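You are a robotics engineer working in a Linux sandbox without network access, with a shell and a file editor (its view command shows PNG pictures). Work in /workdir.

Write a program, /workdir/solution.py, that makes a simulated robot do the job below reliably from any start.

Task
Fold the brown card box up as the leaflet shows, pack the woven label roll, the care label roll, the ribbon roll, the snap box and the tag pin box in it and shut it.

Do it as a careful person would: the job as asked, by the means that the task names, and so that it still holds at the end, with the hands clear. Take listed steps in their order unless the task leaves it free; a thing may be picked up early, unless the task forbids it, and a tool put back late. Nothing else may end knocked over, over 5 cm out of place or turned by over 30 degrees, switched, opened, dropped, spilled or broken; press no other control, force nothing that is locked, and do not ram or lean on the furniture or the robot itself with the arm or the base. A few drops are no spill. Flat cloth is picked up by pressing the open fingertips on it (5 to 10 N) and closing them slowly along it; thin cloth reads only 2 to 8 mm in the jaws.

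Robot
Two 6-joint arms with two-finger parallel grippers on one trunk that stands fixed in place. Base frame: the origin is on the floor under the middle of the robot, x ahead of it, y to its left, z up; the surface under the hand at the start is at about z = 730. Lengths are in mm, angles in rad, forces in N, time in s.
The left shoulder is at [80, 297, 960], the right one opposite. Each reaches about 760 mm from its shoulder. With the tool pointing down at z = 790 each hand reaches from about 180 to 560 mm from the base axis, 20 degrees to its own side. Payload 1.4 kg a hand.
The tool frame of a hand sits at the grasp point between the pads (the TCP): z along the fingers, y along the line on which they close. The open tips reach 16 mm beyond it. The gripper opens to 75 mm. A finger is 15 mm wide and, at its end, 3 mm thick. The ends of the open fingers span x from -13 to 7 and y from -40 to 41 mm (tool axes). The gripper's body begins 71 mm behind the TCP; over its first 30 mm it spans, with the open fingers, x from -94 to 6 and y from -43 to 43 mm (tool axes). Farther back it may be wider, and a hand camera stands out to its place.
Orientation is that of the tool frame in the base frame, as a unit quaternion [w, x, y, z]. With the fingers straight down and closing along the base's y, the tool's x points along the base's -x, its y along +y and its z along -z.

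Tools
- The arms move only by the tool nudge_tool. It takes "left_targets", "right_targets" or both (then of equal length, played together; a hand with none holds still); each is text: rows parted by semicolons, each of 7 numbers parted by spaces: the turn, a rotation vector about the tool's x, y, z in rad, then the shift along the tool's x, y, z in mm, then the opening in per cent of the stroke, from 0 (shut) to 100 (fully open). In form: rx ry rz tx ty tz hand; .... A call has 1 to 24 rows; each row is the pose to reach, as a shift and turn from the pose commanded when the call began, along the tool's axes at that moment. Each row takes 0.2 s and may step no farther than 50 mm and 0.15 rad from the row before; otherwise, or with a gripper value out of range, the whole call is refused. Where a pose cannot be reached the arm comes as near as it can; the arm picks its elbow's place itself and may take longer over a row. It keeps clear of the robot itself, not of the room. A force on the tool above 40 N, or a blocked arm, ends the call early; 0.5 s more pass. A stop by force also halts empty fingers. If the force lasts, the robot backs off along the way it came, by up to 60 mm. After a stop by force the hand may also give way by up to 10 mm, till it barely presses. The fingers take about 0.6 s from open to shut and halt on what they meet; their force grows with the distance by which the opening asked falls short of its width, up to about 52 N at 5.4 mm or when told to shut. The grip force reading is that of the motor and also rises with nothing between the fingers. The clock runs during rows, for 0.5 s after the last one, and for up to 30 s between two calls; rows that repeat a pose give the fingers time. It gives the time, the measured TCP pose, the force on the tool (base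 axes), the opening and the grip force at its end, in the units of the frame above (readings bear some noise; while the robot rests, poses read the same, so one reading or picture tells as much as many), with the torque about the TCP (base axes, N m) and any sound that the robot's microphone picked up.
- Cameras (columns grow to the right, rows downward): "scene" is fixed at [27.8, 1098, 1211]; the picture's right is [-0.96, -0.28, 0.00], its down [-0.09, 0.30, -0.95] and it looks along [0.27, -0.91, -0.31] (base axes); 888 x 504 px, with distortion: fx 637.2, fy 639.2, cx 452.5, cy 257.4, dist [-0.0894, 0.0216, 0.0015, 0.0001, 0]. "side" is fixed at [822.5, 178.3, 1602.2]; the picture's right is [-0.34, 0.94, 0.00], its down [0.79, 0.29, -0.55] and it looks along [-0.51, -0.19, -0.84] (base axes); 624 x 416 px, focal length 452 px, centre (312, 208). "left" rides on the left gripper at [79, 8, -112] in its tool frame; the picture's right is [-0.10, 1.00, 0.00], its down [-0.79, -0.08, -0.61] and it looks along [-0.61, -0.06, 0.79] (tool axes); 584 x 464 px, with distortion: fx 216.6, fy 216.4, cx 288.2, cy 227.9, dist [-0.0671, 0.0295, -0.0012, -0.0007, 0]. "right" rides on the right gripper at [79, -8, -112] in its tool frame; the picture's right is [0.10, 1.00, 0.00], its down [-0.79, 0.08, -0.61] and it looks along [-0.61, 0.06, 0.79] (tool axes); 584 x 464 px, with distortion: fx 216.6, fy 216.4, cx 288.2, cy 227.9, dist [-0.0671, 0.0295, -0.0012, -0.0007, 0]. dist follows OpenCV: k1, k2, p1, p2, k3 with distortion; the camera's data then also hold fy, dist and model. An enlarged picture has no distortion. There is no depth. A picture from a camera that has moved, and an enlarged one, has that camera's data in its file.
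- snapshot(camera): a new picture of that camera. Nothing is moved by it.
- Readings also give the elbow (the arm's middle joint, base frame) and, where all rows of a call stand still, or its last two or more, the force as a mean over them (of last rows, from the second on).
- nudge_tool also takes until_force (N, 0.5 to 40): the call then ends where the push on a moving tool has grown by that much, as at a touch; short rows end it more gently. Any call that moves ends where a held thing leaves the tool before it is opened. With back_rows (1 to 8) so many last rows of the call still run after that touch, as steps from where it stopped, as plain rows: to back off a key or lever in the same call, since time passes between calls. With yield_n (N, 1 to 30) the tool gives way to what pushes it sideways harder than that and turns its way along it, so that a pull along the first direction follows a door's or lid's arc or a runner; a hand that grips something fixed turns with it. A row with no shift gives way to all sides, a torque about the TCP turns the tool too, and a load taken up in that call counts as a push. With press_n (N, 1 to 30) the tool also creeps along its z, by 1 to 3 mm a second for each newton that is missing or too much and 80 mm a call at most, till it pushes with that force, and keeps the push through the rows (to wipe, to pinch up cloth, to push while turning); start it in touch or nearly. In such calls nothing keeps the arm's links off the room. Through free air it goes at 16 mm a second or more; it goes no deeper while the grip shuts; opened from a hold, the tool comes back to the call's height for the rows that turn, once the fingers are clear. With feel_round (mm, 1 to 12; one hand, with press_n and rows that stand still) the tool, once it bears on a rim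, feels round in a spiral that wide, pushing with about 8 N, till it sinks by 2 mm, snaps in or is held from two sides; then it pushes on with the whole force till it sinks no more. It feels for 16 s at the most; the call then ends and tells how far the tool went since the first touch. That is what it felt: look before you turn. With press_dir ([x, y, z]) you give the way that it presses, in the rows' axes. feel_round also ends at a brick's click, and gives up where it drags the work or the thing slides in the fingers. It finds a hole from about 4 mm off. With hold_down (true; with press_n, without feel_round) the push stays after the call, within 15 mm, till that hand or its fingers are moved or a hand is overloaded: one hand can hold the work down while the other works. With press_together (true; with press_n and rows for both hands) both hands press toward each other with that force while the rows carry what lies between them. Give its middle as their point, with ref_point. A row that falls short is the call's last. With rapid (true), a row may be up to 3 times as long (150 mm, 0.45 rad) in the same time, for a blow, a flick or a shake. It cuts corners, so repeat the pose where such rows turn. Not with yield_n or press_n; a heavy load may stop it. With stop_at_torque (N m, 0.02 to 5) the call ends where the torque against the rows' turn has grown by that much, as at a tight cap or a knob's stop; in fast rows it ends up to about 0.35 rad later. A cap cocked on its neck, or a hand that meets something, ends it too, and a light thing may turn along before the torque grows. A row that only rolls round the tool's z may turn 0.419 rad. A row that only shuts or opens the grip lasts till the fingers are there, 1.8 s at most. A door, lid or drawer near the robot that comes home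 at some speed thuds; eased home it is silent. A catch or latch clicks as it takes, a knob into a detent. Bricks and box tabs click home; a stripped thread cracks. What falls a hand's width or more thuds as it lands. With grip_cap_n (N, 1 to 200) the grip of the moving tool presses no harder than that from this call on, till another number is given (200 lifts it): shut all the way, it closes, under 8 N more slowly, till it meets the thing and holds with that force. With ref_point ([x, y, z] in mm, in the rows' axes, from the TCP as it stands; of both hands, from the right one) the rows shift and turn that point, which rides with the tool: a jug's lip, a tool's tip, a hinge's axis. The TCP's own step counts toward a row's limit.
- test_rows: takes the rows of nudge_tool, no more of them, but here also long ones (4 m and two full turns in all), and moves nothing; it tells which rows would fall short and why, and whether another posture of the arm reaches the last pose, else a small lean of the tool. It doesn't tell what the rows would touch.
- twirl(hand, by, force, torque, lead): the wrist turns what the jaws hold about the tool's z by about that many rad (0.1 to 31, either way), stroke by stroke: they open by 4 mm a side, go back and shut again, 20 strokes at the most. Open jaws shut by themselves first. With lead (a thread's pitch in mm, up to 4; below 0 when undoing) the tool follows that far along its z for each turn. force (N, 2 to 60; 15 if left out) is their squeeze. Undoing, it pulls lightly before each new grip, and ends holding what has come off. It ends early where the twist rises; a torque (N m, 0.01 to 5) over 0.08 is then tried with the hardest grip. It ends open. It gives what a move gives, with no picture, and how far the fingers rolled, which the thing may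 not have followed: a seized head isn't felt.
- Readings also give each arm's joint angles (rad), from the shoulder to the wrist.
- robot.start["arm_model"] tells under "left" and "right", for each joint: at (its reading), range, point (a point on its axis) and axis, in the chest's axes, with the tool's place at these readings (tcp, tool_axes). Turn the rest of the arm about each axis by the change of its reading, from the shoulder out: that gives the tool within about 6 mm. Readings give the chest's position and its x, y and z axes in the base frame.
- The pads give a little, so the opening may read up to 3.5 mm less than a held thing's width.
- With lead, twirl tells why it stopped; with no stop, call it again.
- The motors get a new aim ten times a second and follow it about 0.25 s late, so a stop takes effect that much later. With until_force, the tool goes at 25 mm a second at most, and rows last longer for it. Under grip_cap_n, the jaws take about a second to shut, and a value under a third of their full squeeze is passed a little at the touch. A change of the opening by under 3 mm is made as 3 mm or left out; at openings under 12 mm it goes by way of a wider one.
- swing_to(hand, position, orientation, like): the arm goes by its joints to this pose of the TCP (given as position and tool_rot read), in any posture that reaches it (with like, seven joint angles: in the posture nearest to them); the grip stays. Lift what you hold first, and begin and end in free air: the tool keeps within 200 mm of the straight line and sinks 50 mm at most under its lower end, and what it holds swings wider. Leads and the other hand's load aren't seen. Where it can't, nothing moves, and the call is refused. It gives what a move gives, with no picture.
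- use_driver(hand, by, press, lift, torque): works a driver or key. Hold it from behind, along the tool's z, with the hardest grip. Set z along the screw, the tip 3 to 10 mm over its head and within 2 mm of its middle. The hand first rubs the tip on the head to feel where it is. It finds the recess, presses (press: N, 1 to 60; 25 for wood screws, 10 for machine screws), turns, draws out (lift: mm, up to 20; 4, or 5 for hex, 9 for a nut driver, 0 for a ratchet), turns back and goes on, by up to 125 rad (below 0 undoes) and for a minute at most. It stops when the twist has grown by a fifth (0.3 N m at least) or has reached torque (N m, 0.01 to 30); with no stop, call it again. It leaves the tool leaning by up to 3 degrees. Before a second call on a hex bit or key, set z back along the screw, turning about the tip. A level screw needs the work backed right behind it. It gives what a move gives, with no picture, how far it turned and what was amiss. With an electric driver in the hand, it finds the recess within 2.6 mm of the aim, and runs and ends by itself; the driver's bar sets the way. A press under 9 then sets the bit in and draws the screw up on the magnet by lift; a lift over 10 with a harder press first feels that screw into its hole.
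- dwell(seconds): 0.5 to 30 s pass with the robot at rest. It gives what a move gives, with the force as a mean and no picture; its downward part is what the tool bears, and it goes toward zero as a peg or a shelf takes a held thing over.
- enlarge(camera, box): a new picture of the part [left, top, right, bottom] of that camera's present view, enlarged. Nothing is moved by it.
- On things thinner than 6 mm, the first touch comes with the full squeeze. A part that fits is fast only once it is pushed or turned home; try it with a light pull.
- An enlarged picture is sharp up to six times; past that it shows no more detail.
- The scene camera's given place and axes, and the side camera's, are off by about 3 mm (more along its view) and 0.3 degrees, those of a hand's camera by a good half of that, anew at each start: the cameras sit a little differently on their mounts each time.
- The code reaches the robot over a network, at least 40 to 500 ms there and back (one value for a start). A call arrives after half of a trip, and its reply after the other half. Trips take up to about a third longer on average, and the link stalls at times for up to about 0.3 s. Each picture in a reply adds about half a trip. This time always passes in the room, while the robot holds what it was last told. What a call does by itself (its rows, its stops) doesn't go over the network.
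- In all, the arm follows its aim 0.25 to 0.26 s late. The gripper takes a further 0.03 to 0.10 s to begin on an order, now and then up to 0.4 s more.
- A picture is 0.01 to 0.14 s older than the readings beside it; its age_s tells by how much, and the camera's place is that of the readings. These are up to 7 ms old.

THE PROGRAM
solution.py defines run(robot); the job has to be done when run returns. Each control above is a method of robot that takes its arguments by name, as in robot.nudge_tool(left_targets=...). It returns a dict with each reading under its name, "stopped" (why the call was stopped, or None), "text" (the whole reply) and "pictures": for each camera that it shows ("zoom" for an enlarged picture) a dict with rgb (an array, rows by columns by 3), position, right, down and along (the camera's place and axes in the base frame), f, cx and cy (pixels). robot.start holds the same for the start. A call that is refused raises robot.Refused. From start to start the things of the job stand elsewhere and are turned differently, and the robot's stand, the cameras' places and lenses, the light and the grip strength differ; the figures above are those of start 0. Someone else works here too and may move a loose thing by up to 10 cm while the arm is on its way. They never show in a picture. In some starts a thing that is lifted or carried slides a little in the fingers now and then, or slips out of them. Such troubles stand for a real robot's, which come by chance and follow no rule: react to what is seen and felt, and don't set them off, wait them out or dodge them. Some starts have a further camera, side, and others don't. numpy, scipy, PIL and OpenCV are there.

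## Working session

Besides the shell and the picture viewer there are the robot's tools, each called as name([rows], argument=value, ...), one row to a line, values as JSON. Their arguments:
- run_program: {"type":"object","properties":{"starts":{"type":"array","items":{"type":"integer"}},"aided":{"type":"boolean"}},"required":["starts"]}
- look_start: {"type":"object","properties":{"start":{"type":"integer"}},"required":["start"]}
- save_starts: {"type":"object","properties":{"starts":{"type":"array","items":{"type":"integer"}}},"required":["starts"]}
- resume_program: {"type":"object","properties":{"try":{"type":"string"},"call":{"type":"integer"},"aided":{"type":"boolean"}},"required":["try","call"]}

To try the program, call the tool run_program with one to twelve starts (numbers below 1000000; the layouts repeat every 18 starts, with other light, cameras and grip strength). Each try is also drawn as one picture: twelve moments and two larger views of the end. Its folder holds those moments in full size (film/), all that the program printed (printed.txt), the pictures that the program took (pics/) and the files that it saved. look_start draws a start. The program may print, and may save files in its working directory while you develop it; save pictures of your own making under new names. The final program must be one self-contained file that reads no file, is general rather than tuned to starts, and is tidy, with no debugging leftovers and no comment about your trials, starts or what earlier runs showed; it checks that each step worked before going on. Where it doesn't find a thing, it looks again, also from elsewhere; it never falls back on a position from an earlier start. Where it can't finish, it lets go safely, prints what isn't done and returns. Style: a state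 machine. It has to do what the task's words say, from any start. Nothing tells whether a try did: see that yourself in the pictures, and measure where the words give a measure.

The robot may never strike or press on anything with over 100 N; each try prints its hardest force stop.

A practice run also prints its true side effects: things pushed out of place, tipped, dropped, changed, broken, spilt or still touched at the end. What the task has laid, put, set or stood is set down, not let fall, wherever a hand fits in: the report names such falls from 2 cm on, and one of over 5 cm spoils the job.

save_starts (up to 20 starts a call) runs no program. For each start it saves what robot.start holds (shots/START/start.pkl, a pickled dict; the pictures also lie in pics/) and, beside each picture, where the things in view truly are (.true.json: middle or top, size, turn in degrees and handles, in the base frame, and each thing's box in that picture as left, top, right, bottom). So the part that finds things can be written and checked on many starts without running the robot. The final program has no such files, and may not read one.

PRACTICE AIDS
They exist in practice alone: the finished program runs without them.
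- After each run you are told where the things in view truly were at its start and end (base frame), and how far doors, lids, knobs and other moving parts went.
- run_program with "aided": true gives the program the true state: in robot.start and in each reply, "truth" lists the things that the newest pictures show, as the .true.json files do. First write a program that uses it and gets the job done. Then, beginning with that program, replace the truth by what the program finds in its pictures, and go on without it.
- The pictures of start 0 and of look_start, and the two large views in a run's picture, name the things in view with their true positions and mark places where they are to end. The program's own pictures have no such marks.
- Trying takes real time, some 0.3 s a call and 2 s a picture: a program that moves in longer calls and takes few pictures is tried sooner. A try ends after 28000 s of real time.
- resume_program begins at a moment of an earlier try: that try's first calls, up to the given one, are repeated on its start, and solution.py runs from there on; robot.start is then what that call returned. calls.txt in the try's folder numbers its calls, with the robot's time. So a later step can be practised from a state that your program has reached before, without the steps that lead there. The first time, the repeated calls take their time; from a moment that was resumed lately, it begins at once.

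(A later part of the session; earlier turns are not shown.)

```bash
cd /workdir; cat src/8_job.py; cat src/6_folding.py
```

```text
"§ The job"
class GiveUp(Exception):
    """A step has failed too often."""
WINDOWS={**dict.fromkeys(SIDES,(83,125)),**dict.fromkeys(EARS[:2],(65,110)),**dict.fromkeys(EARS[2:],(86,125)),**dict.fromkeys(WINGS,(87,125)),'flap':(50,150)}
class Job:
    """The state machine. Each state makes one move, checks its outcome and names the state to go on with."""
    def __init__(self,robot):
        self.cell=Cell(robot);self.belief=self.cell.belief
        self.tries=Counter();self.prised=set();self.in_doubt=();self.state=self.survey
    def run(self):
        shaken=False
        while self.state:
            try:
                if shaken: self.recover()
                shaken=False;self.state=self.state()
            except Trouble as trouble:
                print(f'{self.state.__name__}: {trouble}');shaken=True
                self.attempt('get past '+self.state.__name__,16)
    def attempt(self,what,limit):
        """Count a try at something. Later tries choose more freely among the ways to do it."""
        self.cell.variety=min(12,5*self.tries[what]);self.tries[what]+=1
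        if self.tries[what]>limit: raise GiveUp(f'could not {what}')
    def recover(self):
        self.cell.withdraw()
        if self.state!=self.survey and not self.cell.hold: self.check_creases()
    def work_on(self,*creases):
        """Mark creases as unknown until they have been measured again."""
        self.in_doubt=creases
    def check_creases(self):
        self.cell.observe(*self.in_doubt);self.in_doubt=()
    def is_set(self,name): return WINDOWS[name][0]<=self.belief.angle(name)<=WINDOWS[name][1]
    def nearest_first(self,names): return sorted(names,key=lambda name:self.belief.crease(name)[0,3])
    def work_pose(self,near=False):
        """Where both hands can work on the box; for its near panels there must be table beside them."""
        cell=self.cell;x=max(380,cell.near_edge+(150 if near else 70))
        if np.cos(self.belief.part('box')[2])<0: return np.array([x,25,np.radians(184)])
        return np.array([x,min(-25,cell.left_bound-290),np.radians(-4)])
    def position(self,near=False):
        goal=self.work_pose(near)
        for _ in range(5):
            miss=self.belief.part('box')-goal
            if -13-5*(not near)<miss[0]<14+16*near and abs(miss[1])<24 and abs(wrap(miss[2]))<0.11: return
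            if self.make_room([goal],CLEAR-12): continue
            slide_box(self.cell,goal);self.cell.observe()
    def zone(self,goals):
        """Points on the table that the box covers on its way to some poses."""
        start=self.belief.part('box');points=fold_points(panel_frames(self.belief.angles()),FACE_PANEL,FACE_POINT)[::2]
        changes=[np.r_[goal[:2]-start[:2],wrap(goal[2]-start[2])] for goal in goals]
        poses=[start+t*change for change in changes for t in np.linspace(0,1,6)]
        return np.vstack([apply(box_frame(pose),points)[:,:2] for pose in poses or[start]])
    def in_the_way(self,goals,margin):
        zone=self.zone(goals);gaps={name:cdist([place[:2,3]],zone).min() for name,place in self.cell.items.items()}
        return sorted((name for name in gaps if gaps[name]<margin),key=lambda name:-self.cell.items[name][0,3])
    def make_room(self,goals,margin):
        """Move one item that is in the way to a free spot. Returns whether there was any."""
        names=self.in_the_way(goals,margin)
        if names: self.attempt(f'move the {names[0]} aside',7);self.set_aside(names[0],self.zone(goals))
        return bool(names)
    def spare_places(self,name,origin,zone):
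        folded={**dict.fromkeys(CREASES,90),'back':46,'lid':0,'flap':65}
        later=apply(box_frame(self.work_pose())@inverse(self.belief.box()),self.belief.standing(folded))
        return spare_places(self.cell,name,origin[:2,3],zone,np.r_[later,self.cell.obstacles(skip=[name,*NAMES])])
    def set_aside(self,name,zone):
        spare=self.spare_places(name,self.cell.items[name],zone);hold,_=plan_hold(self.cell,name,spare)
        if hold is None: raise Trouble(f'no way to move the {name} was found')
        set_down(self.cell,pick_up(self.cell,hold),spare)
    def tend_items(self):
        """Set down an item that a trouble has left in a hand, and look for those that are lost."""
        cell=self.cell
        if cell.hold and is_held(cell,cell.hold):
            hold=cell.hold;start=cell.aim(hold.hand)@inverse(hold.at(frame(),0).pose)
            fits_in=self.state==self.pack and best_place(cell,hold,None)[0]>-3 and self.tries['get past pack']%3
            set_down(cell,start,None if fits_in else self.spare_places(hold.name,start,self.zone([self.work_pose()])))
        cell.hold=None;lost=[name for name in ITEMS if name not in cell.places()]
        if lost and(missing:=search(cell,lost)): raise Trouble(f'the {missing[0]} was not found')
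    def survey(self):
        """Find the blank and the items, and learn the arms' errors from views of the blank."""
        cell,belief=self.cell,self.belief;self.attempt('find the box and the items',4)
        pictures=[cell.snapshot(camera) for camera in('scene',*HANDS)]
        belief.expect('box',belief.locate(pictures)[0],[25,25,0.1])
        for picture in pictures: belief.fit([picture],(30,20,13,8,5,4,3))
        cell.observe();cell.calibrate();blank=apply(belief.box(),RIM_POINT)
        self.tend_items();items=np.array([place[:2,3] for place in cell.items.values()])
        cell.near_edge=blank[:,0].min()+25;cell.far_bound=max(items[:,0].max()+45,630)
        cell.right_bound=min(items[:,1].min(),-360)-70;cell.left_bound=max(items[:,1].max()+60,blank[:,1].max()+20,230)
        return self.clear
    def clear(self):
        """Move items that lie where the blank is to be folded."""
        self.tend_items()
        return self.clear if self.make_room([self.work_pose(True),self.work_pose()],CLEAR) else self.sides
    def raise_leaf(self,name,final,near):
        self.attempt(f'fold the {name}',10);self.tend_items();self.position(near);self.work_on(*(NAMES[i] for i in CARRIED[name]))
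        if self.belief.angle(name)>=20 or name in self.prised:
            self.prised.discard(name);bend(self.cell,name,final);self.check_creases();return
        if not prise(self.cell,name): self.check_creases()
        if self.belief.angle(name)>4.5: self.prised.add(name)
        self.work_on()
    def sides(self):
        for name,near in zip(self.nearest_first(SIDES),(True,False)):
            if not self.is_set(name): self.raise_leaf(name,170,near);return self.sides
        return self.ears
    def ears(self):
        """Turn the four ears in, and leave the sides upright."""
        for name in EARS:
            if not self.is_set(name) and self.tries[f'fold the {name}']<4:
                self.attempt(f'fold the {name}',4);self.position();self.work_on(name,PANELS[name].parent)
                fold_ear(self.cell,name,140 if 'front' in name else 160);self.check_creases()
                return self.ears
        for name in SIDES:
            if not 85<self.belief.angle(name)<96 and not self.tries[f'right the {name}']:
                self.attempt(f'right the {name}',3);self.work_on(name);set_panel(self.cell,name,95,90);self.check_creases()
                return self.ears
        return self.front
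    def front(self):
        """Raise the front wall, and roll it over the ears until its tabs click."""
        cell=self.cell;self.attempt('lock the front wall',5);self.position();self.work_on(*FRONT_WALL)
        if self.belief.angle('front')<20: lift_front(cell,False);lift_front(cell,True)
        elif roll_front(cell): self.work_on();self.check_creases();return self.cover
        self.check_creases()
        return self.front
    def cover(self):
        """Crease the lid's wings and its flap."""
        for name,final,near in zip((*self.nearest_first(WINGS),'flap'),(170,170,125),(True,False,False)):
            if not self.is_set(name): self.raise_leaf(name,final,near);return self.cover
        return self.back
    def back(self):
        angle=self.belief.angle('back')
        if angle>38: return self.pack
        self.attempt('raise the back wall',7);self.position();self.work_on('back','lid')
        if angle<15: lift_back(self.cell)
        else: Lid(self.cell).raise_back()
        self.check_creases()
        return self.back
    def pack(self):
        """Put the next item in its slot, by way of a nearer spot if need be, and look into the box."""
        cell=self.cell;self.tend_items()
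        name=next((name for name in ITEMS if name not in cell.packed or not fits(name,cell.packed[name])),None)
        if name is None: return self.shut
        self.attempt(f'pack the {name}',9);hold,slack=plan_hold(cell,name)
        if slack<2 and name in cell.items and self.tries[f'pack the {name}']%3: self.set_aside(name,self.zone([]));return self.pack
        if hold is None: raise Trouble(f'no way to pack the {name} was found')
        set_down(cell,pick_up(cell,hold),None);self.check_contents()
        return self.pack
    def check_contents(self):
        cell=self.cell;names=list(cell.packed);pictures=cell.observe()
        finds=[spot_items(cell,picture,names,self.belief.box()[:3,3],(110,110)) for picture in pictures]
        for name in names:
            cell.forget(name);seen=[found[name] for found in finds if name in found]
            if seen: cell.note(name,max(seen,key=lambda find:find[0])[1])
    def gape(self): return 180-self.belief.angle('back')-self.belief.angle('lid')
    def shut(self):
        self.attempt('shut the lid',6);self.work_on('back','lid','flap')
        if self.gape()<17 and self.belief.angle('flap')>75: press_lid(self.cell)
        else: Lid(self.cell).shut()
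        return self.check
    def check(self):
        """Let the card settle with the hands off, and see that the lid has stayed down."""
        self.cell.travel(dict.fromkeys(HANDS));self.cell.call('dwell',seconds=5);self.check_creases()
        if self.gape()>(3 if self.tries['shut the lid']<3 else 6) or self.belief.angle('flap')<75: return self.shut
        self.cell.travel(dict.fromkeys(HANDS))
        return None
    def abandon(self,reason):
        """Let go safely and tell what is left to do."""
        with suppress(Trouble): self.cell.withdraw()
        with suppress(Trouble):
            if self.cell.hold: self.tend_items()
        with suppress(Trouble): self.cell.travel(dict.fromkeys(HANDS))
        unpacked=', '.join(name for name in ITEMS if name not in self.cell.packed) or 'nothing'
        print(f'Not done: {reason} (state {self.state.__name__}). The box is not shut. Still to pack: {unpacked}.')
def run(robot):
    job=Job(robot)
    try: job.run()
    except GiveUp as reason: job.abandon(reason)
    else: print('The box is folded, packed and shut.')
"§ Folding"
"# A grip says where along a crease a hand works, how it leans along the crease (a tangent), which of its two possible rolls it has, and how far it tilts to get under a panel's edge."
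Grip=namedtuple('Grip','station lean roll tilt',defaults=[0])
"# For a panel that is prised off the table: its depth, the moment that folds it (N mm), and the places along its crease to work at."
Leaf=namedtuple('Leaf','depth moment stations')
LEAVES={'right side':Leaf(45.2,250,(-25,0,25)),'left side':Leaf(45.2,250,(-25,0,25)),'right wing':Leaf(36.5,195,(0,13,26)),'left wing':Leaf(36.5,195,(0,-13,-26)),'flap':Leaf(36.7,230,(-55,-25,0,25,55))}
LEANS=(-0.3,-0.15,0,0.15,0.3)
def grips(stations,leans=LEANS,tilts=(0,)): return[Grip(*values) for values in product(stations,leans,(1,-1),tilts)]
def grip_cost(grip): return 80*grip.lean**2+abs(grip.station)/15
def finger(crease,grip,x,z,force=None,width=0,tilt=0,outer=False):
    """The step that puts one fingertip's inner edge at (x, z) in a crease's frame, pushing with force (x, z).

    The finger is the one nearer to the parent panel's middle, or else the outer one.
    """
    along=unit([tilt,grip.lean,-1]);closing=unit(np.array([1,0,0])-along*along[0])
    edge=np.array([x,grip.station,z+6*abs(grip.lean)]);centre=edge+closing*width/2*(-1 if outer else 1)
    pose=crease@axes_frame(grip.roll*closing,along,centre-16*along)
    force=None if force is None else crease[:3,:3]@[force[0],0,force[1]]
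    return Step(pose,width,force,apply(crease,[x,grip.station,z]))
def astride(crease,grip,angle,depth,width,offset=0):
    """The step with the jaws astride a panel that stands at an angle, the TCP at depth from its crease."""
    c,s=cos_sin(angle);normal=np.array([-s,0,c])
    centre=depth*np.array([c,0,s])+[0,grip.station,0]+offset*normal
    return Step(crease@axes_frame(grip.roll*normal,-unit([c,grip.lean,s]),centre),width)
LAG=np.array([7,7,0.05])
def slide_box(cell,goal):
    """Slide and turn the box towards a pose, with one fingertip pressed on each of its ends."""
    belief=cell.belief;flat=belief.angle('front')<4
    fronts=product((-55,0,55),(-140,) if flat else(-20,15));backs=product((-45,0,45),(165,200))
    ends=[(list(fronts),9 if flat else 6),(list(backs),9 if flat else 12)]
    def way(choice,start,end,n):
        spot,hand,out,side,force=choice;poses=np.linspace(start,end,n)
        return[pressing(leaning(hand,apply(box_frame(pose),[*spot,HALF_CARD]),out,MIRROR[hand]*side),force) for pose in poses]
    def key_steps(choice):
        steps=way(choice,start,end,2);return steps+[steps[0].up(60)]
    start=belief.part('box');change=np.r_[goal[:2]-start[:2],wrap(goal[2]-start[2])];obstacles=belief.standing()
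    change+=np.clip(change/3,-LAG,LAG)
    for part in(1,0.6,0.3):
        end=start+part*change;options=[[],[]]
        for found,(spots,force) in zip(options,ends):
            spots=[spot for spot in spots if min(apply(box_frame(pose),[*spot,0])[0] for pose in(start,end))>cell.near_edge+10]
            for hand in HANDS:
                choices=[c for c in product(spots,[hand],(0,0.25,0.5),(0,0.25),[force]) if cell.rate(hand,key_steps(c)[::2],obstacles)[0]>3]
                found+=cell.options(choices,key_steps,lambda c:abs(c[0][0])/10+(10*c[2]+5*c[3])-abs(c[0][1])/10,(),[hand])
            found.sort(key=lambda option:-option.value)
        if all(found and found[0].slack>5 for found in options): break
    choices={option.hand:option.choice for option in cell.team(*options)[:2]}
    cell.travel({hand:key_steps(choice)[-1] for hand,choice in choices.items()});cell.look(*HANDS)
    start=belief.part('box');n=int(max(np.hypot(*(end-start)[:2])/14,abs(end-start)[2]/0.06))+3
    ways={hand:way(choice,start,end,n) for hand,choice in choices.items()};drag={}
    cell.move_both({hand:[steps[0].up(10),steps[0].slack(),steps[0]] for hand,steps in ways.items()},hold=1)
    for hand,steps in ways.items():
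        run=tip_of(steps[-1].pose)-tip_of(steps[0].pose);drag[hand]=0.42*choices[hand][-1]*run/max(np.linalg.norm(run),25)
    cell.move_both({hand:[step.adding(drag[hand]) for step in steps[1:]] for hand,steps in ways.items()},150,hold=1)
    for _ in range(3):
        lags={hand:(tip_of(ways[hand][-1].pose)-tip_of(cell.pose(hand)))[:2] for hand in HANDS}
< truncated lines 231-373 >
...cell.follow(hand,stages,tolerance=7,most=5,tries=2,speed=50);cell.stay(hand,2)
    cell.move(hand,[at(choice,115,1),at(choice,85),at(choice,55),at(choice,55).up(60)]);cell.let_go(OTHER[hand])
    belief.expect(name,sprung_back(final+5),6);belief.loosen(PANELS[name].parent,4)
def set_panel(cell,name,to,leave):
    """Take a standing panel by its faces, tilt it to one angle and leave it at another."""
    belief=cell.belief;crease=belief.crease(name);first=np.clip(belief.angle(name),75,100);depth=LEAVES[name].depth-19
    def key_steps(grip):
        start=astride(crease,grip,first,depth,34);return[start,astride(crease,grip,to,depth,3),start.up(55)]
    choices=grips(LEAVES[name].stations,(-0.5,-0.25,0,0.25,0.5))
    plan=cell.best(cell.options(choices,key_steps,lambda grip:30*grip.lean**2+abs(grip.station)/10,cell.obstacles(skip=[name])))
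    hand,grip=plan.hand,plan.choice
    cell.approach(hand,astride(crease,grip,first,depth,34),height=55);crease=belief.crease(name)
    def at(angle,width,down=0): return astride(crease,grip,angle,depth,width).adding(-down*UP)
    cell.move(hand,[at(first,34)],hold=1)
    cell.move(hand,[at(first,0)]*4+[at(to,0,2)]*3,150,grip_cap_n=20)
    cell.move(hand,[at(leave,0,1)]*2+[at(leave,30)]*3+[at(leave,30).up(60)],100)
    belief.expect(name,leave-2,3);belief.loosen('box',[6,6,0.03])
def plan_front(cell,key_steps,rows,counter):
    crease=cell.belief.crease('front');obstacles=cell.obstacles(skip=FRONT_WALL)
    workers=cell.options(grips((-15,0,15)),key_steps,grip_cost,obstacles)
    worker,helper,_=cell.team(workers,cell.holders(product((-35,0,35),rows),obstacles,counter*crease[:3,0]))
    return worker.hand,worker.choice,pressing(helper.choice[0])
def lift_front(cell,fully):
    """Push on the edge of the flat front wall: a little way to break its creases, or fully upright."""
    belief=cell.belief;crease=belief.crease('front');span,lift,shove=95.5,4.1,10.5
    def at(grip,x,z,force=None): return finger(crease,grip,x,z,force,60,-0.12,outer=True)
    def chord(grip,angle,push):
        c,s=cos_sin(angle);return at(grip,(span-1)*c,(span-1)*s-HALF_CARD,(-push,(lift*min(1,angle/17)-push*s)/c))
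    def arc(grip,angle):
        c,s=cos_sin(angle);return at(grip,(span-1)*c+2*s,0.9*(span-1)*s-4,(-lift*(1.7-0.6*s),0.3*lift*c))
    def key_steps(grip): return[at(grip,span,0,(-7,0)),arc(grip,90) if fully else chord(grip,25,shove),at(grip,span+8,60)]
    hand,grip,hold_down=plan_front(cell,key_steps,(30,45),4)
    hold_down=cell.approach(hand,at(grip,span+9,0),hold_down);crease=belief.crease('front')
    cell.descend(hand,[at(grip,span+9,8),at(grip,span+9,0,(0,-2))],hold_down)
    cell.braced(hand,[at(grip,span,0,(-5,-2))],hold_down,0.8,30,hold=1)
    if fully:
        cell.move(hand,[arc(grip,angle) for angle in range(6,61,3)],60)
        cell.follow(hand,[[arc(grip,angle) for angle in angles] for angles in((68,76,84),(88,92))],5,14);cell.stay(hand,5)
        cell.move(hand,[arc(grip,75),at(grip,55,72),at(grip,85,70),at(grip,85,125)],100)
    else:
        way=[chord(grip,angle,shove) for angle in[*np.linspace(2,25,13)]+[25]*5]
        cell.move(hand,[at(grip,span,0,(-shove,-1))]*3+way+[chord(grip,25,8)],60)
        cell.move(hand,[chord(grip,17,6),chord(grip,8,3),at(grip,span+12,8),at(grip,span+14,60)])
    cell.let_go(OTHER[hand])
    for name in FRONT_WALL: belief.expect(name,48 if fully and name=='front' else 1,5 if fully else 2)
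    for name in SIDES+EARS[:2]: belief.loosen(name,3*fully)
def front_point(angles,depth,offset=0):
    """A point (x, z) at some depth on the inner wall, and that wall's normal."""
    c,s=cos_sin(np.cumsum(angles));normal=np.array([-s[2],c[2]])
    return np.array([45,6.7,depth])@np.c_[c,s]-offset*normal,normal
def roll_front(cell):
    """Roll the inner wall over the ears, pinch it to the front wall and push its tabs home.

    Returns whether they clicked.
    """
    belief=cell.belief;crease=belief.crease('front');front,top,inner=(belief.angle(name) for name in FRONT_WALL)
    def at(grip,x,z,force=None,width=50,tilt=0): return finger(crease,grip,x,z,force,width,-tilt)
    def on(grip,angles,force,width=50):
        (x,z),normal=front_point(angles,32,2);push=normal if sum(angles)<180 else unit(normal+[0,-1])
        tilt=np.interp(sum(angles),[60,100,130,175,220],[0,0.25,0.25,0,-0.08])
        return at(grip,x+2*max(0,-normal[0]),z,force*push,width,tilt)
    outside=max(front_point((front,top,inner),47,2)[0][0],45*cos_sin(front)[0])+12
    low=front_point((front,top,inner),30)[0][1];bent=max(top+10,15)
    def key_steps(grip):
        return[at(grip,outside,low),on(grip,(91,max(bent,30),8),9.5),on(grip,(91,90,40),14,36),at(grip,outside,low+45)]
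    hand,grip,hold_down=plan_front(cell,key_steps,(20,38),3)
    hold_down=cell.approach(hand,at(grip,outside,low),hold_down,45);crease=belief.crease('front')
    cell.descend(hand,[at(grip,outside,low)],hold_down,3*crease[:3,0])
    start,end=np.array([front,top,inner]),np.array([91,bent,inner+6])
    cell.move(hand,[on(grip,start+t*(end-start),4.8*min(1,0.3+t)) for t in np.linspace(0,1,9)],60)
    cell.move(hand,[on(grip,(91,angle,inner+8),8) for angle in np.linspace(bent,90,7)],40)
    cell.move(hand,[on(grip,(91,92,max(30,inner)),8,42)],30,hold=1,grip_cap_n=25)
    cell.clicks=0
    for width in(32,26,22,18,15,12,9,6):
        cell.move(hand,[at(grip,2.5-width,np.interp(width,[9,18,32],[14,17,24]),(0,-7),width,-0.08)],30,hold=2)
    for push,squeeze in((15,15),(15,11),(18,9),(20,8)):
        if cell.clicks<2: cell.move(hand,[at(grip,-7,14,(0,-push),9,-0.08)._replace(width=6)],hold=3,grip_cap_n=squeeze)
    cell.move(hand,[at(grip,-7,14,None,9,-0.08)._replace(width=6)],hold=1)
    cell.move(hand,[at(grip,-18,14,None,30)]*4+[at(grip,-18,75,None,30)])
    latched=cell.clicks>0
    if latched:
        seat=pressing(at(grip,-3.3,47,None,0).pose,20)
        cell.move(hand,[seat.up(28)],hold=2);cell.move(hand,[seat.up(2),seat.slack()],60,hold=1)
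        cell.move(hand,[seat._replace(force=seat.force*part) for part in(0.25,0.5,0.75,1)],hold=3);cell.let_go(hand)
        for name,angle in zip(FRONT_WALL+SIDES+EARS[:2],(89.4,86,93,89.8,89.8,89.6,89.6)): belief.expect(name,angle,0.7)
    else:
        for name,angle in zip(FRONT_WALL,(50,52,55)): belief.expect(name,angle,8)
    cell.let_go(OTHER[hand])
    return latched
def lift_back(cell):
    """Lift the lid by a wing, so that the back wall's crease takes a set."""
    belief=cell.belief;highest=54
    def at(choice,angle,width=0):
        name,tilt,roll=choice;lid=min(0.55*angle,4);axes=belief.crease('back')[:3,:3]
        centre=apply(belief.crease(name,{'back':angle,'lid':lid}),[0,0,24])
        c,s=cos_sin(tilt+0.36*(angle+lid));pose=axes_frame(roll*axes[:,1],axes@[s,0,-c],centre)
        c,s=cos_sin(angle+lid-15)
        return Step(pose,width,4.2*min(1,angle/12)*axes@[-s,0,c],centre)
    def key_steps(choice): return[at(choice,0,30),at(choice,highest,30),at(choice,0,30).up(50)]
    workers=[]
    for name in WINGS:
        later=belief.standing({'back':highest,'lid':8},[name])
        found=cell.options(product([name],(-15,0,10),(1,-1)),key_steps,lambda choice:abs(choice[1])/5,cell.obstacles(skip=[name]))
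        workers+=[option for option in found if cell.rate(option.hand,key_steps(option.choice)[1:2],later)[0]>0]
    helpers=cell.holders(product((-55,-30,0,30,55),(-25,5)),cell.obstacles())
    worker,helper,_=cell.team(sorted(workers,key=lambda option:-option.value),helpers);hand,choice=worker.hand,worker.choice
    hold_down=cell.approach(hand,at(choice,0,34),pressing(helper.choice[0]),55)
    cell.descend(hand,[at(choice,0,34)],hold_down);cell.move(hand,[at(choice,0)],hold=3,grip_cap_n=18)
    cell.move(hand,[at(choice,angle) for angle in np.linspace(4,highest,15)],hold=2)
    rest=at(choice,sprung_back(highest),34).slack()
    cell.move(hand,[at(choice,0.75*highest),rest._replace(width=0),rest,rest,rest,rest.back(45)]);cell.let_go(OTHER[hand])
    belief.expect('back',27,6);belief.expect('lid',0,3);belief.expect(choice[0],90,3)
def press_lid(cell):
    """Press a lid home whose flap and wings are inside."""
    belief=cell.belief;height=apply(belief.crease('flap'),[-20,0,-HALF_CARD])[2]-TABLE-HALF_CARD
    plan=cell.best(cell.holders(product((-20,0,20),(-40,)),cell.obstacles(),z=height));hand=plan.hand
    over=pressing(plan.choice[0]);cell.approach(hand,over,height=50);home=pressing(raised(over.pose,46.6-height),18)
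    cell.move(hand,[over.up(3),home.slack(),home],40,hold=4);cell.let_go(hand)
    for name,angle in(('back',88),('lid',92),('flap',87)): belief.expect(name,angle,2)
def lid_point(back,lid,depth,offset=HALF_CARD):
    """A point (x, z) at some depth on the lid's outside in the back crease's frame, and the lid's normal."""
    c,s=cos_sin(back+lid);normal=np.array([-s,c])
    return 45.1*np.array(cos_sin(back))+depth*np.array([c,s])-offset*normal,normal
class Lid:
    """The steps with which one hand pushes the lid over and the other one tucks in its flap."""
    def __init__(self,cell):
        self.cell=cell;self.back,self.lid,self.flap=(cell.belief.angle(name) for name in('back','lid','flap'))
        self.bowed=self.lid+0.7*(15+0.67*self.lid)*(self.lid<25)
    def push(self,grip,back,lid,moment,gap=0,more=(0,0)):
        """On the lid's outside; past upright the jaws open, so that the rear finger backs the back wall."""
        crease=self.cell.belief.crease('back')
        if back+lid<75:
            (x,z),normal=lid_point(back,lid,123);force=moment/123*unit(normal*[1,0.5])*(1+0.8*normal[1])
            return finger(crease,grip,x+gap-1,z-27,force,0,-0.35)
        over=np.clip((back+lid-100)/27,0,1);depth=100-30*over;(x,z),normal=lid_point(back,lid,depth)
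        force=moment/depth*(normal-[0,0.45*abs(normal[0])*over])*[1-0.4*over,1]+more
        return finger(crease,grip,x+gap+3,z,force,OPEN*over,-0.35-0.23*over)
    def rise(self,grip):
        angles=np.linspace(self.back,90,int((90-self.back)/4)+2);shares=np.minimum(1,(angles-self.back+6)/(0.67*self.back+15))
        return[self.push(grip,back,self.lid+share*(self.bowed-self.lid),300*share) for back,share in zip(angles,shares)]
    def tuck(self,grip,lid,flap,gap=0):
        c,s=cos_sin(90+lid+flap);normal=np.array([-s,c])
        x,z=lid_point(90,lid,123,0)[0]+24*np.array([c,s])-(HALF_CARD+gap)*normal
        force=7*np.clip((flap-self.flap+8)/(0.67*self.flap+18),0,1)*(gap==0)
        return finger(self.cell.belief.crease('back'),grip,x-3,max(z,49),force*normal,0,0.45)
    def hold_down(self,grip,force=20):
        """On top of the front wall, leaning away from the lid."""
        return finger(self.cell.belief.crease('back'),grip,-129.5,46.5,(0,-force),0,0.55)
    def take_up(self,shutting):
        """Plan both hands, hover, look and come down. Returns the pushing hand and both grips."""
        cell=self.cell;counter=5*cell.belief.crease('back')[:3,0]
        def pushes(grip):
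            steps=[self.push(grip,self.back,self.lid,0,12),self.push(grip,90,self.bowed,300)]
            return[self.push(grip,90,88,370,0,(0,-12)),self.push(grip,90,37,370)]*shutting+steps
        def holds(grip):
            steps=[self.tuck(grip,66,self.flap,14),self.tuck(grip,68,105),self.tuck(grip,77,105)]
            return[self.hold_down(grip).adding(counter)]+steps*shutting
        leans=(-0.3,0,0.3);swept=[cell.obstacles({'back':91,'lid':lid},FRONT_WALL) for lid in((30,50) if shutting else(15,))]
        workers=cell.options(grips((-60,-30,0,30,60),leans),pushes,grip_cost,cell.obstacles(skip=COVER),alone=int(shutting))
        worker,helper,_=cell.team(workers,cell.options(grips((-40,-20,0,20,40),leans),holds,grip_cost,np.vstack(swept)))
        hand,grip,hold=worker.hand,worker.choice,helper.choice
        cell.travel({hand:self.push(grip,self.back,self.lid,0,25).up(70),OTHER[hand]:self.hold_down(hold).up(55)});cell.look(*HANDS)
        cell.descend(hand,[self.push(grip,self.back,self.lid,0,gap) for gap in(20,4)],self.hold_down(hold))
        cell.braced(hand,self.rise(grip),self.hold_down(hold),1.8)
        return hand,grip,hold
    def raise_back(self):
        """Stand the back wall up. It leans out again until the lid holds it."""
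        cell=self.cell;hand,grip,hold=self.take_up(False);cell.stay(hand,5)
        clear=self.push(grip,44,8,0,22)
        cell.braced(hand,[self.push(grip,70,8,150),self.push(grip,50,6,0),clear,clear.up(70)],self.hold_down(hold),1.8,100)
        cell.let_go(OTHER[hand]);cell.belief.expect('back',46,4);cell.belief.expect('lid',1,3)
    def shut(self):
        """Push the lid over, bend its flap in behind the front wall, and press it home."""
        cell=self.cell;belief=cell.belief;hand,grip,hold=self.take_up(True);helper=OTHER[hand]
        for first,last,share,press in((self.bowed,30,1.2,20),(max(34,self.bowed),50,1,15)):
            if first<last:
                way=[self.push(grip,90,lid,345) for lid in np.linspace(first,last,6)]
                cell.braced(hand,way,self.hold_down(hold,press),share,60)
        cell.move(helper,[self.hold_down(hold,2),self.hold_down(hold).up(8),self.tuck(hold,66,self.flap,30)])
        inward=belief.crease('back')[:3,0];ways={hand:-UP,helper:inward};extra=dict.fromkeys(HANDS,0)
        def steer(lids,flaps,tries):
            """Both hands go on together, and each makes up for its lag."""
            for attempt in range(tries):
                steps={hand:[self.push(grip,90,lid,320).adding(-extra[hand]*UP) for lid in lids]}
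                if flaps:
                    steps[helper]=[self.tuck(hold,*angles).adding(extra[helper]*inward) for angles in zip(lids,flaps)]
                    steps[hand]=[push.adding(-0.8*(tuck.force@inward)*inward) for push,tuck in zip(*steps.values())]
                cell.move_both({side:way[-1:] if attempt else way for side,way in steps.items()},50,hold=1)
                lags={side:(way[-1].point-cell.reached(side,way[-1]))@ways[side] for side,way in steps.items()}
                if max(map(abs,lags.values()))<2.5: break
                for side,lag in lags.items(): extra[side]=np.clip(extra[side]+np.clip(0.3*lag,-2.5,2.5),-5,6)
        steer((54,58,62,66),None,3)
        belief.expect('back',90.5,1);belief.expect('lid',66,4)
        cell.settle_on([cell.snapshot(helper)],0.2)
        cell.move(helper,[self.tuck(hold,66,self.flap,gap) for gap in(14,3)],60)
        steer([66]*4,[*np.linspace(self.flap,94,4)],2);steer((67,68),(100,105),3);steer((71,74,77,79),(106,106,105,103),2)
        away=[self.tuck(hold,79,95,8),self.tuck(hold,75,90,20),self.tuck(hold,75,90,40).up(40)]
        pushes=[self.push(grip,90,lid,340,0,(0,-down)) for lid,down in((80,4),(84,8),(91,14))]
        cell.move_both({helper:away,hand:pushes},50,hold=5)
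        free=Step(frame(p=4*belief.crease('back')[:3,0])@cell.aim(hand))
        cell.move(hand,[free,free.back(20),free.back(90)],50)
        for name,angle in(('back',88),('lid',92),('flap',87)): belief.expect(name,angle,2)
```

```bash
cd /workdir; sed -n 52,202p src/6_folding.py
```

```text
    for hand,steps in ways.items():
        run=tip_of(steps[-1].pose)-tip_of(steps[0].pose);drag[hand]=0.42*choices[hand][-1]*run/max(np.linalg.norm(run),25)
    cell.move_both({hand:[step.adding(drag[hand]) for step in steps[1:]] for hand,steps in ways.items()},150,hold=1)
    for _ in range(3):
        lags={hand:(tip_of(ways[hand][-1].pose)-tip_of(cell.pose(hand)))[:2] for hand in HANDS}
        if max(map(np.linalg.norm,lags.values()))<9: break
        for hand in HANDS:
            give=compliance(hand,cell.joints(hand),tip_of(cell.pose(hand)))[:2,:2]
            drag[hand][:2]+=0.8*np.linalg.solve(give,lags[hand])
            drag[hand]*=min(1,0.7*choices[hand][-1]/np.linalg.norm(drag[hand]))
        cell.move_both({hand:[ways[hand][-1].adding(drag[hand])] for hand in HANDS},hold=1)
    release={}
    for hand in HANDS:
        pose=raised(cell.pose(hand),ways[hand][-1].pose[2,3]-cell.pose(hand)[2,3]);press=pressing(pose,choices[hand][-1])
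        cell.wanted[hand]=cell.wanted[hand]._replace(q=belief.motor_angles(hand,pose))
        release[hand]=[press,press,press.slack(),press.up(10),press.up(65)]
    cell.move_both(release);belief.expect('box',end-np.clip((end-start)/4,-LAG,LAG),LAG)
def prise(cell,name):
    """Break a flat panel's crease: one finger stands on its parent, the other lifts the panel's edge."""
    belief=cell.belief;crease=belief.crease(name);depth,_,stations=LEAVES[name]
    inset=min(25,66-depth);pinch=14.5 if name in SIDES else 16 if name in WINGS else 20;pivot=11
    def stand(grip,tilt,width,jaws,press=0,share=0,z=HALF_CARD):
        step=finger(crease,grip,-inset,z,(-min(4,pinch/4) if press and not jaws else 0,-press),width,np.tan(np.radians(tilt)))
        point=apply(crease,[share*width-inset,grip.station+6*np.sign(grip.lean),0])
        return step._replace(width=jaws,point=point)
    def key_steps(grip): return[stand(grip,-2,OPEN,OPEN,PRESS,0.2),stand(grip,12,62,62,PRESS),stand(grip,-2,OPEN,OPEN,z=55)]
    plan=cell.best(cell.options(grips(stations),key_steps,lambda grip:grip_cost(grip)+120*grip.lean**2,cell.obstacles()))
    hand,grip=plan.hand,plan.choice;level=-2.6-cell.variety*cell.random.uniform(0,0.15)
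    cell.approach(hand,stand(grip,level,OPEN,OPEN),height=55);crease=belief.crease(name)
    crease=cell.creep(hand,stand(grip,level,OPEN,OPEN,z=10))@crease
    cell.move(hand,[stand(grip,level,OPEN,OPEN),stand(grip,level,OPEN,OPEN,6,0.4)],40,hold=1)
    crease=belief.crease(name);cell.move(hand,[stand(grip,level,OPEN,OPEN,PRESS,0.4)],40,hold=1)
    held=False
    for again in(True,False):
        cell.move(hand,[stand(grip,level,inset+depth,0,PRESS,0.25)],40,hold=4,grip_cap_n=pinch)
        caught=cell.opening(hand);inset=float(np.clip(caught-depth,15,38))
        rock=[stand(grip,tilt,caught-tilt/4,0,PRESS) for tilt in np.linspace(level,pivot,5)[1:]]
        cell.move(hand,rock,60,0.3,hold=3);holds=cell.opening(hand)>max(depth+3,caught-10);held|=holds
        opened=rock[-1]._replace(width=OPEN)
        if not(again and holds and inset<OPEN-depth-7): break
        cell.move(hand,[opened,stand(grip,pivot,OPEN,OPEN,PRESS),stand(grip,level,OPEN,OPEN,PRESS,0.4)],40,0.2,hold=1)
    away=[opened,opened._replace(force=opened.force/2),stand(grip,pivot,OPEN,OPEN,5),stand(grip,pivot,OPEN,OPEN,z=10),stand(grip,0,OPEN,OPEN,z=60)]
    cell.move(hand,away,90,0.4);belief.expect(name,7*held,5)
    return held
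def bend(cell,name,final):
    """Push a prised panel over to an angle, or flat on its parent, while the other hand holds the box."""
    belief=cell.belief;crease=belief.crease(name);depth,moment,stations=LEAVES[name]
    bite=7.5 if name in SIDES else 10;reach=depth-bite;first=max(0,belief.angle(name));width=OPEN if first<40 else 50;flatten=final>150
    def at(grip,x,z,force=None):
        return finger(crease,grip,x,z,force,width,-np.interp(x/depth,[0.4,0.9],[0.12,grip.tilt]),outer=True)
    def heave(grip,angle):
        """While the panel is low, it is friction on its edge that takes it up."""
        c,s=cos_sin(angle);push=np.interp(angle,[15,35],[1.6,1.2]);lift=(min(1,(angle-first+2)/14)-push*s)/c
        return at(grip,depth*c,low+depth*(s-cos_sin(first)[1]),moment/depth*np.array([-push,lift]))
    def arc(grip,angle):
        m=moment*(1 if first<25 else np.clip((angle-first+15)/(0.67*first+25),0.1,1));c,s=cos_sin(angle)
        if angle<90:
            push=m*np.interp(angle,[10,50,78,90],[1.45/depth,1/depth,0.8/depth,0.8/reach])
            return at(grip,depth*c+HALF_CARD*s,min(depth*s-min(bite,9),reach),(-push,0.3*m/depth*c))
        push=m/reach*np.interp(angle,[90,120,150],[0.82,0.7,0.3])
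        return at(grip,reach*c+HALF_CARD*s,reach*s-HALF_CARD*c,(-push,m/reach*c))
    def angle_at(point):
        x,_,z=apply(inverse(crease),point)
        return np.degrees(np.arccos(min(1,(x-1.2)/depth)) if x>1.2 else np.arctan2(max(z,1),x)+HALF_CARD/reach)
    def flat(grip,angle=165,force=24,slant=14):
        c,s=cos_sin(slant);return arc(grip,angle).slack().adding(force*(1 if name in SIDES else 0.8)*crease[:3,:3]@[-s,0,-c])
    def key_steps(grip):
        return[heave(grip,first) if first<25 else at(grip,outside,low,(-7,0)),arc(grip,100),at(grip,10,85),flat(grip) if flatten else arc(grip,final+25)]
    c,s=cos_sin(first);outside,low=max(0,depth*c)+9,-HALF_CARD if first<25 else min(depth*s-bite-2,reach-1)
    moving=[NAMES[i] for i in CARRIED[name]];obstacles=cell.obstacles(skip=moving)
    choices=grips(stations,tilts=(0.12,0.2) if first<25 else(0.12,))
    workers=cell.options(choices,key_steps,lambda grip:grip_cost(grip)-25*grip.tilt,obstacles)
    if name=='flap': spots={(x,y):(170-y)/2 for x in(-55,-30,0,30,55) for y in(130,150,170)}
    else:
        sideways={-50:0,50:0,**({-85:12,85:12} if name in SIDES else{})}
        spots={tuple(apply(inverse(belief.box())@crease,[-x,y,0])[:2]):cost for x in(95,130,165) for y,cost in sideways.items()}
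    helpers=cell.holders(spots,obstacles,moment/depth*crease[:3,0],cost_of=spots.get)
    worker,helper,_=cell.team(workers,helpers);hand,grip=worker.hand,worker.choice
    hold_down=cell.approach(hand,at(grip,outside,low),pressing(helper.choice[0]));crease=belief.crease(name)
    cell.descend(hand,[at(grip,outside,low+8*(first<25))],hold_down)
    if first<25:
        touch=at(grip,outside,low,(0,-5));cell.move(hand,[touch.slack(),touch._replace(force=touch.force/2),touch],20,hold=1)
        crease=raised(crease,np.clip(cell.reached(hand,touch)[2]-touch.point[2]+0.5,-6,6))
        shove=[at(grip,outside-9,low,(-part*moment/depth,-2.5)) for part in(0.5,1,1.6,1.6)]
        cell.braced(hand,shove+[heave(grip,angle) for angle in np.arange(first,36,2.5)],hold_down,speed=30)
    target=min(final,122 if name in SIDES else 145);angle=swing(cell,hand,hold_down,crease,lambda angle:arc(grip,angle),angle_at,max(first,35),target)
    away=[at(grip,0,depth+8 if angle>110 else reach),at(grip,30,depth+5),at(grip,30,85)]
    if flatten and angle>target-15:
        presses=[flat(grip,133,8,40)]*(name in SIDES)+[flat(grip,143,12,27),flat(grip,150,23,21),flat(grip,165,24,13)]
        cell.braced(hand,presses,hold_down,speed=12,hold=5);angle=168
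        away=[at(grip,-reach,6),at(grip,-0.6*reach,reach)]+away
    cell.braced(hand,away,hold_down);cell.let_go(OTHER[hand])
    belief.expect(name,max(first,sprung_back(angle)),6)
def sprung_back(angle): return 0.6*(angle-10)
def swing(cell,hand,hold_down,crease,arc,angle_at,angle,final):
    """Swing a panel along an arc, pushing the harder the more it lags. Returns the angle that it reached."""
    extra=np.zeros(2);goal=angle
    def directions(angle):
        c,s=cos_sin(max(angle,75));return crease[:3,:3]@np.array([[-s,c],[0,0],[c,s]])
    for _ in range(int((final-angle)/20)+7):
        previous,goal=goal,min(final,max(angle+20,goal-5))
        way=np.linspace(max(min(previous,goal),angle),goal,4)[1:]
        cell.braced(hand,[arc(a).adding(directions(a)@extra) for a in way],hold_down,speed=60)
        step=arc(goal);point=cell.reached(hand,step);angle=angle_at(point)
        if angle>final-7: break
        axes=directions((angle+goal)/2);give=axes.T@compliance(hand,cell.joints(hand),point)@axes
        change=np.linalg.solve(give,axes.T@(step.point-point))*[1,0.5*(angle>35)]
        extra=np.clip(extra+change,[-6,-2.5],[6,2.5])
    return angle
"# Points on the shut fingers, from the middle of their tips."
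SHUT_FINGERS=np.array([(6-t*(12+0.85*d),y*(1.5+0.14*d),-d) for d in range(0,57,8) for t in(0,0.25,0.5,0.75,1) for y in(1,-1)])
def fold_ear(cell,name,final):
    """Sweep an ear of a standing side inwards with shut fingers, lifting it so that it clears the floor."""
    belief=cell.belief;crease=belief.crease(name);depth=58 if 'front' in name else 52;reach=depth-11
    sx,sy=(1 if 'right' in name else -1),(-1 if 'front' in name else 1)
    upright=belief.crease(name,{PANELS[name].parent:90});first=belief.angle(name)
    def contact(choice,angle,crease):
        """Rotation and tip of the hand, the ear's normal, how the push would tip the side, and its lever."""
        R=rot_z(choice[1]*np.radians(angle)*sx*sy)@choice[0];c,s=cos_sin(angle)
        outward,normal=crease[:3,:3]@[c,0,s],crease[:3,:3]@[-s,0,c];up=np.sign(crease[2,1])*crease[:3,1]
        points=SHUT_FINGERS@R.T;lever,lead,height=reach+points@outward,points@normal,11+points@up
        touching=(lever<depth+2)&(height<46-np.maximum(0,lever-depth+20)/2)
        front=lead[touching].max();touching&=lead>front-0.7
        tip=crease[:3,3]+reach*outward-12*up-normal*(front+HALF_CARD);tip[2]=max(tip[2],TABLE+11)
        return R,tip,normal,c*(height/np.maximum(lever,5))[touching].max(),lever[touching].min()
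    def at(choice,angle,force=0,gap=0):
        R,tip,normal=contact(choice,angle,crease)[:3];lift=np.interp(angle,[-5,25,70,120],[0,1,1,0])*UP
        tip=tip-gap*normal+5*lift
        return Step(frame(R,tip-16*R[:,2]),0,force*(normal+0.8*lift),tip)
    def key_steps(choice):
        start=at(choice,first,gap=9).slack();return[start,at(choice,70).slack(),at(choice,final,2.5),start.up(60)]
    obstacles=cell.obstacles(skip=[name]);workers=[]
    for hand in HANDS:
        choices=[]
        for out,side,roll,follow in product((-0.15,0,0.2,0.4,0.6,0.8),(-0.4,-0.2,0,0.2,0.4),0.45*np.arange(-4,5),(0,0.4,0.8)):
            choice=(leaning(hand,apply(crease,[25,0,25]),out,side,roll)[:3,:3],follow)
            tipping=max(contact(choice,angle,upright)[3] for angle in(10,30,50))
            lever=tipping<0.8 and min(contact(choice,angle,crease)[4] for angle in(80,110,final))
            if lever>20: choices.append((*choice,4*abs(out)+6*abs(side)+35*tipping+0.3*(reach-lever)))
        workers+=cell.options(choices,key_steps,lambda choice:choice[2],obstacles,[hand])
    spots=[(-40*sx,-35*sy),(0,-35*sy),(-40*sx,0)]
    if sy<0 or belief.angle('front')<5: spots+=[(x*sx,150 if sy<0 else -95) for x in(0,-50)]
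    worker,helper,_=cell.team(sorted(workers,key=lambda option:-option.value),cell.holders(spots,cell.obstacles()))
    hand,choice=worker.hand,worker.choice
    hold_down=cell.approach(hand,at(choice,first,gap=9),pressing(helper.choice[0]));crease=belief.crease(name)
    cell.descend(hand,[at(choice,first,gap=9)],hold_down)
    stages=[[at(choice,angle,2) for angle in angles] for angles in(np.linspace(first,100,14),np.linspace(110,final,4))]
    cell.follow(hand,stages,tolerance=7,most=5,tries=2,speed=50);cell.stay(hand,2)
    cell.move(hand,[at(choice,115,1),at(choice,85),at(choice,55),at(choice,55).up(60)]);cell.let_go(OTHER[hand])
    belief.expect(name,sprung_back(final+5),6);belief.loosen(PANELS[name].parent,4)
def set_panel(cell,name,to,leave):
```

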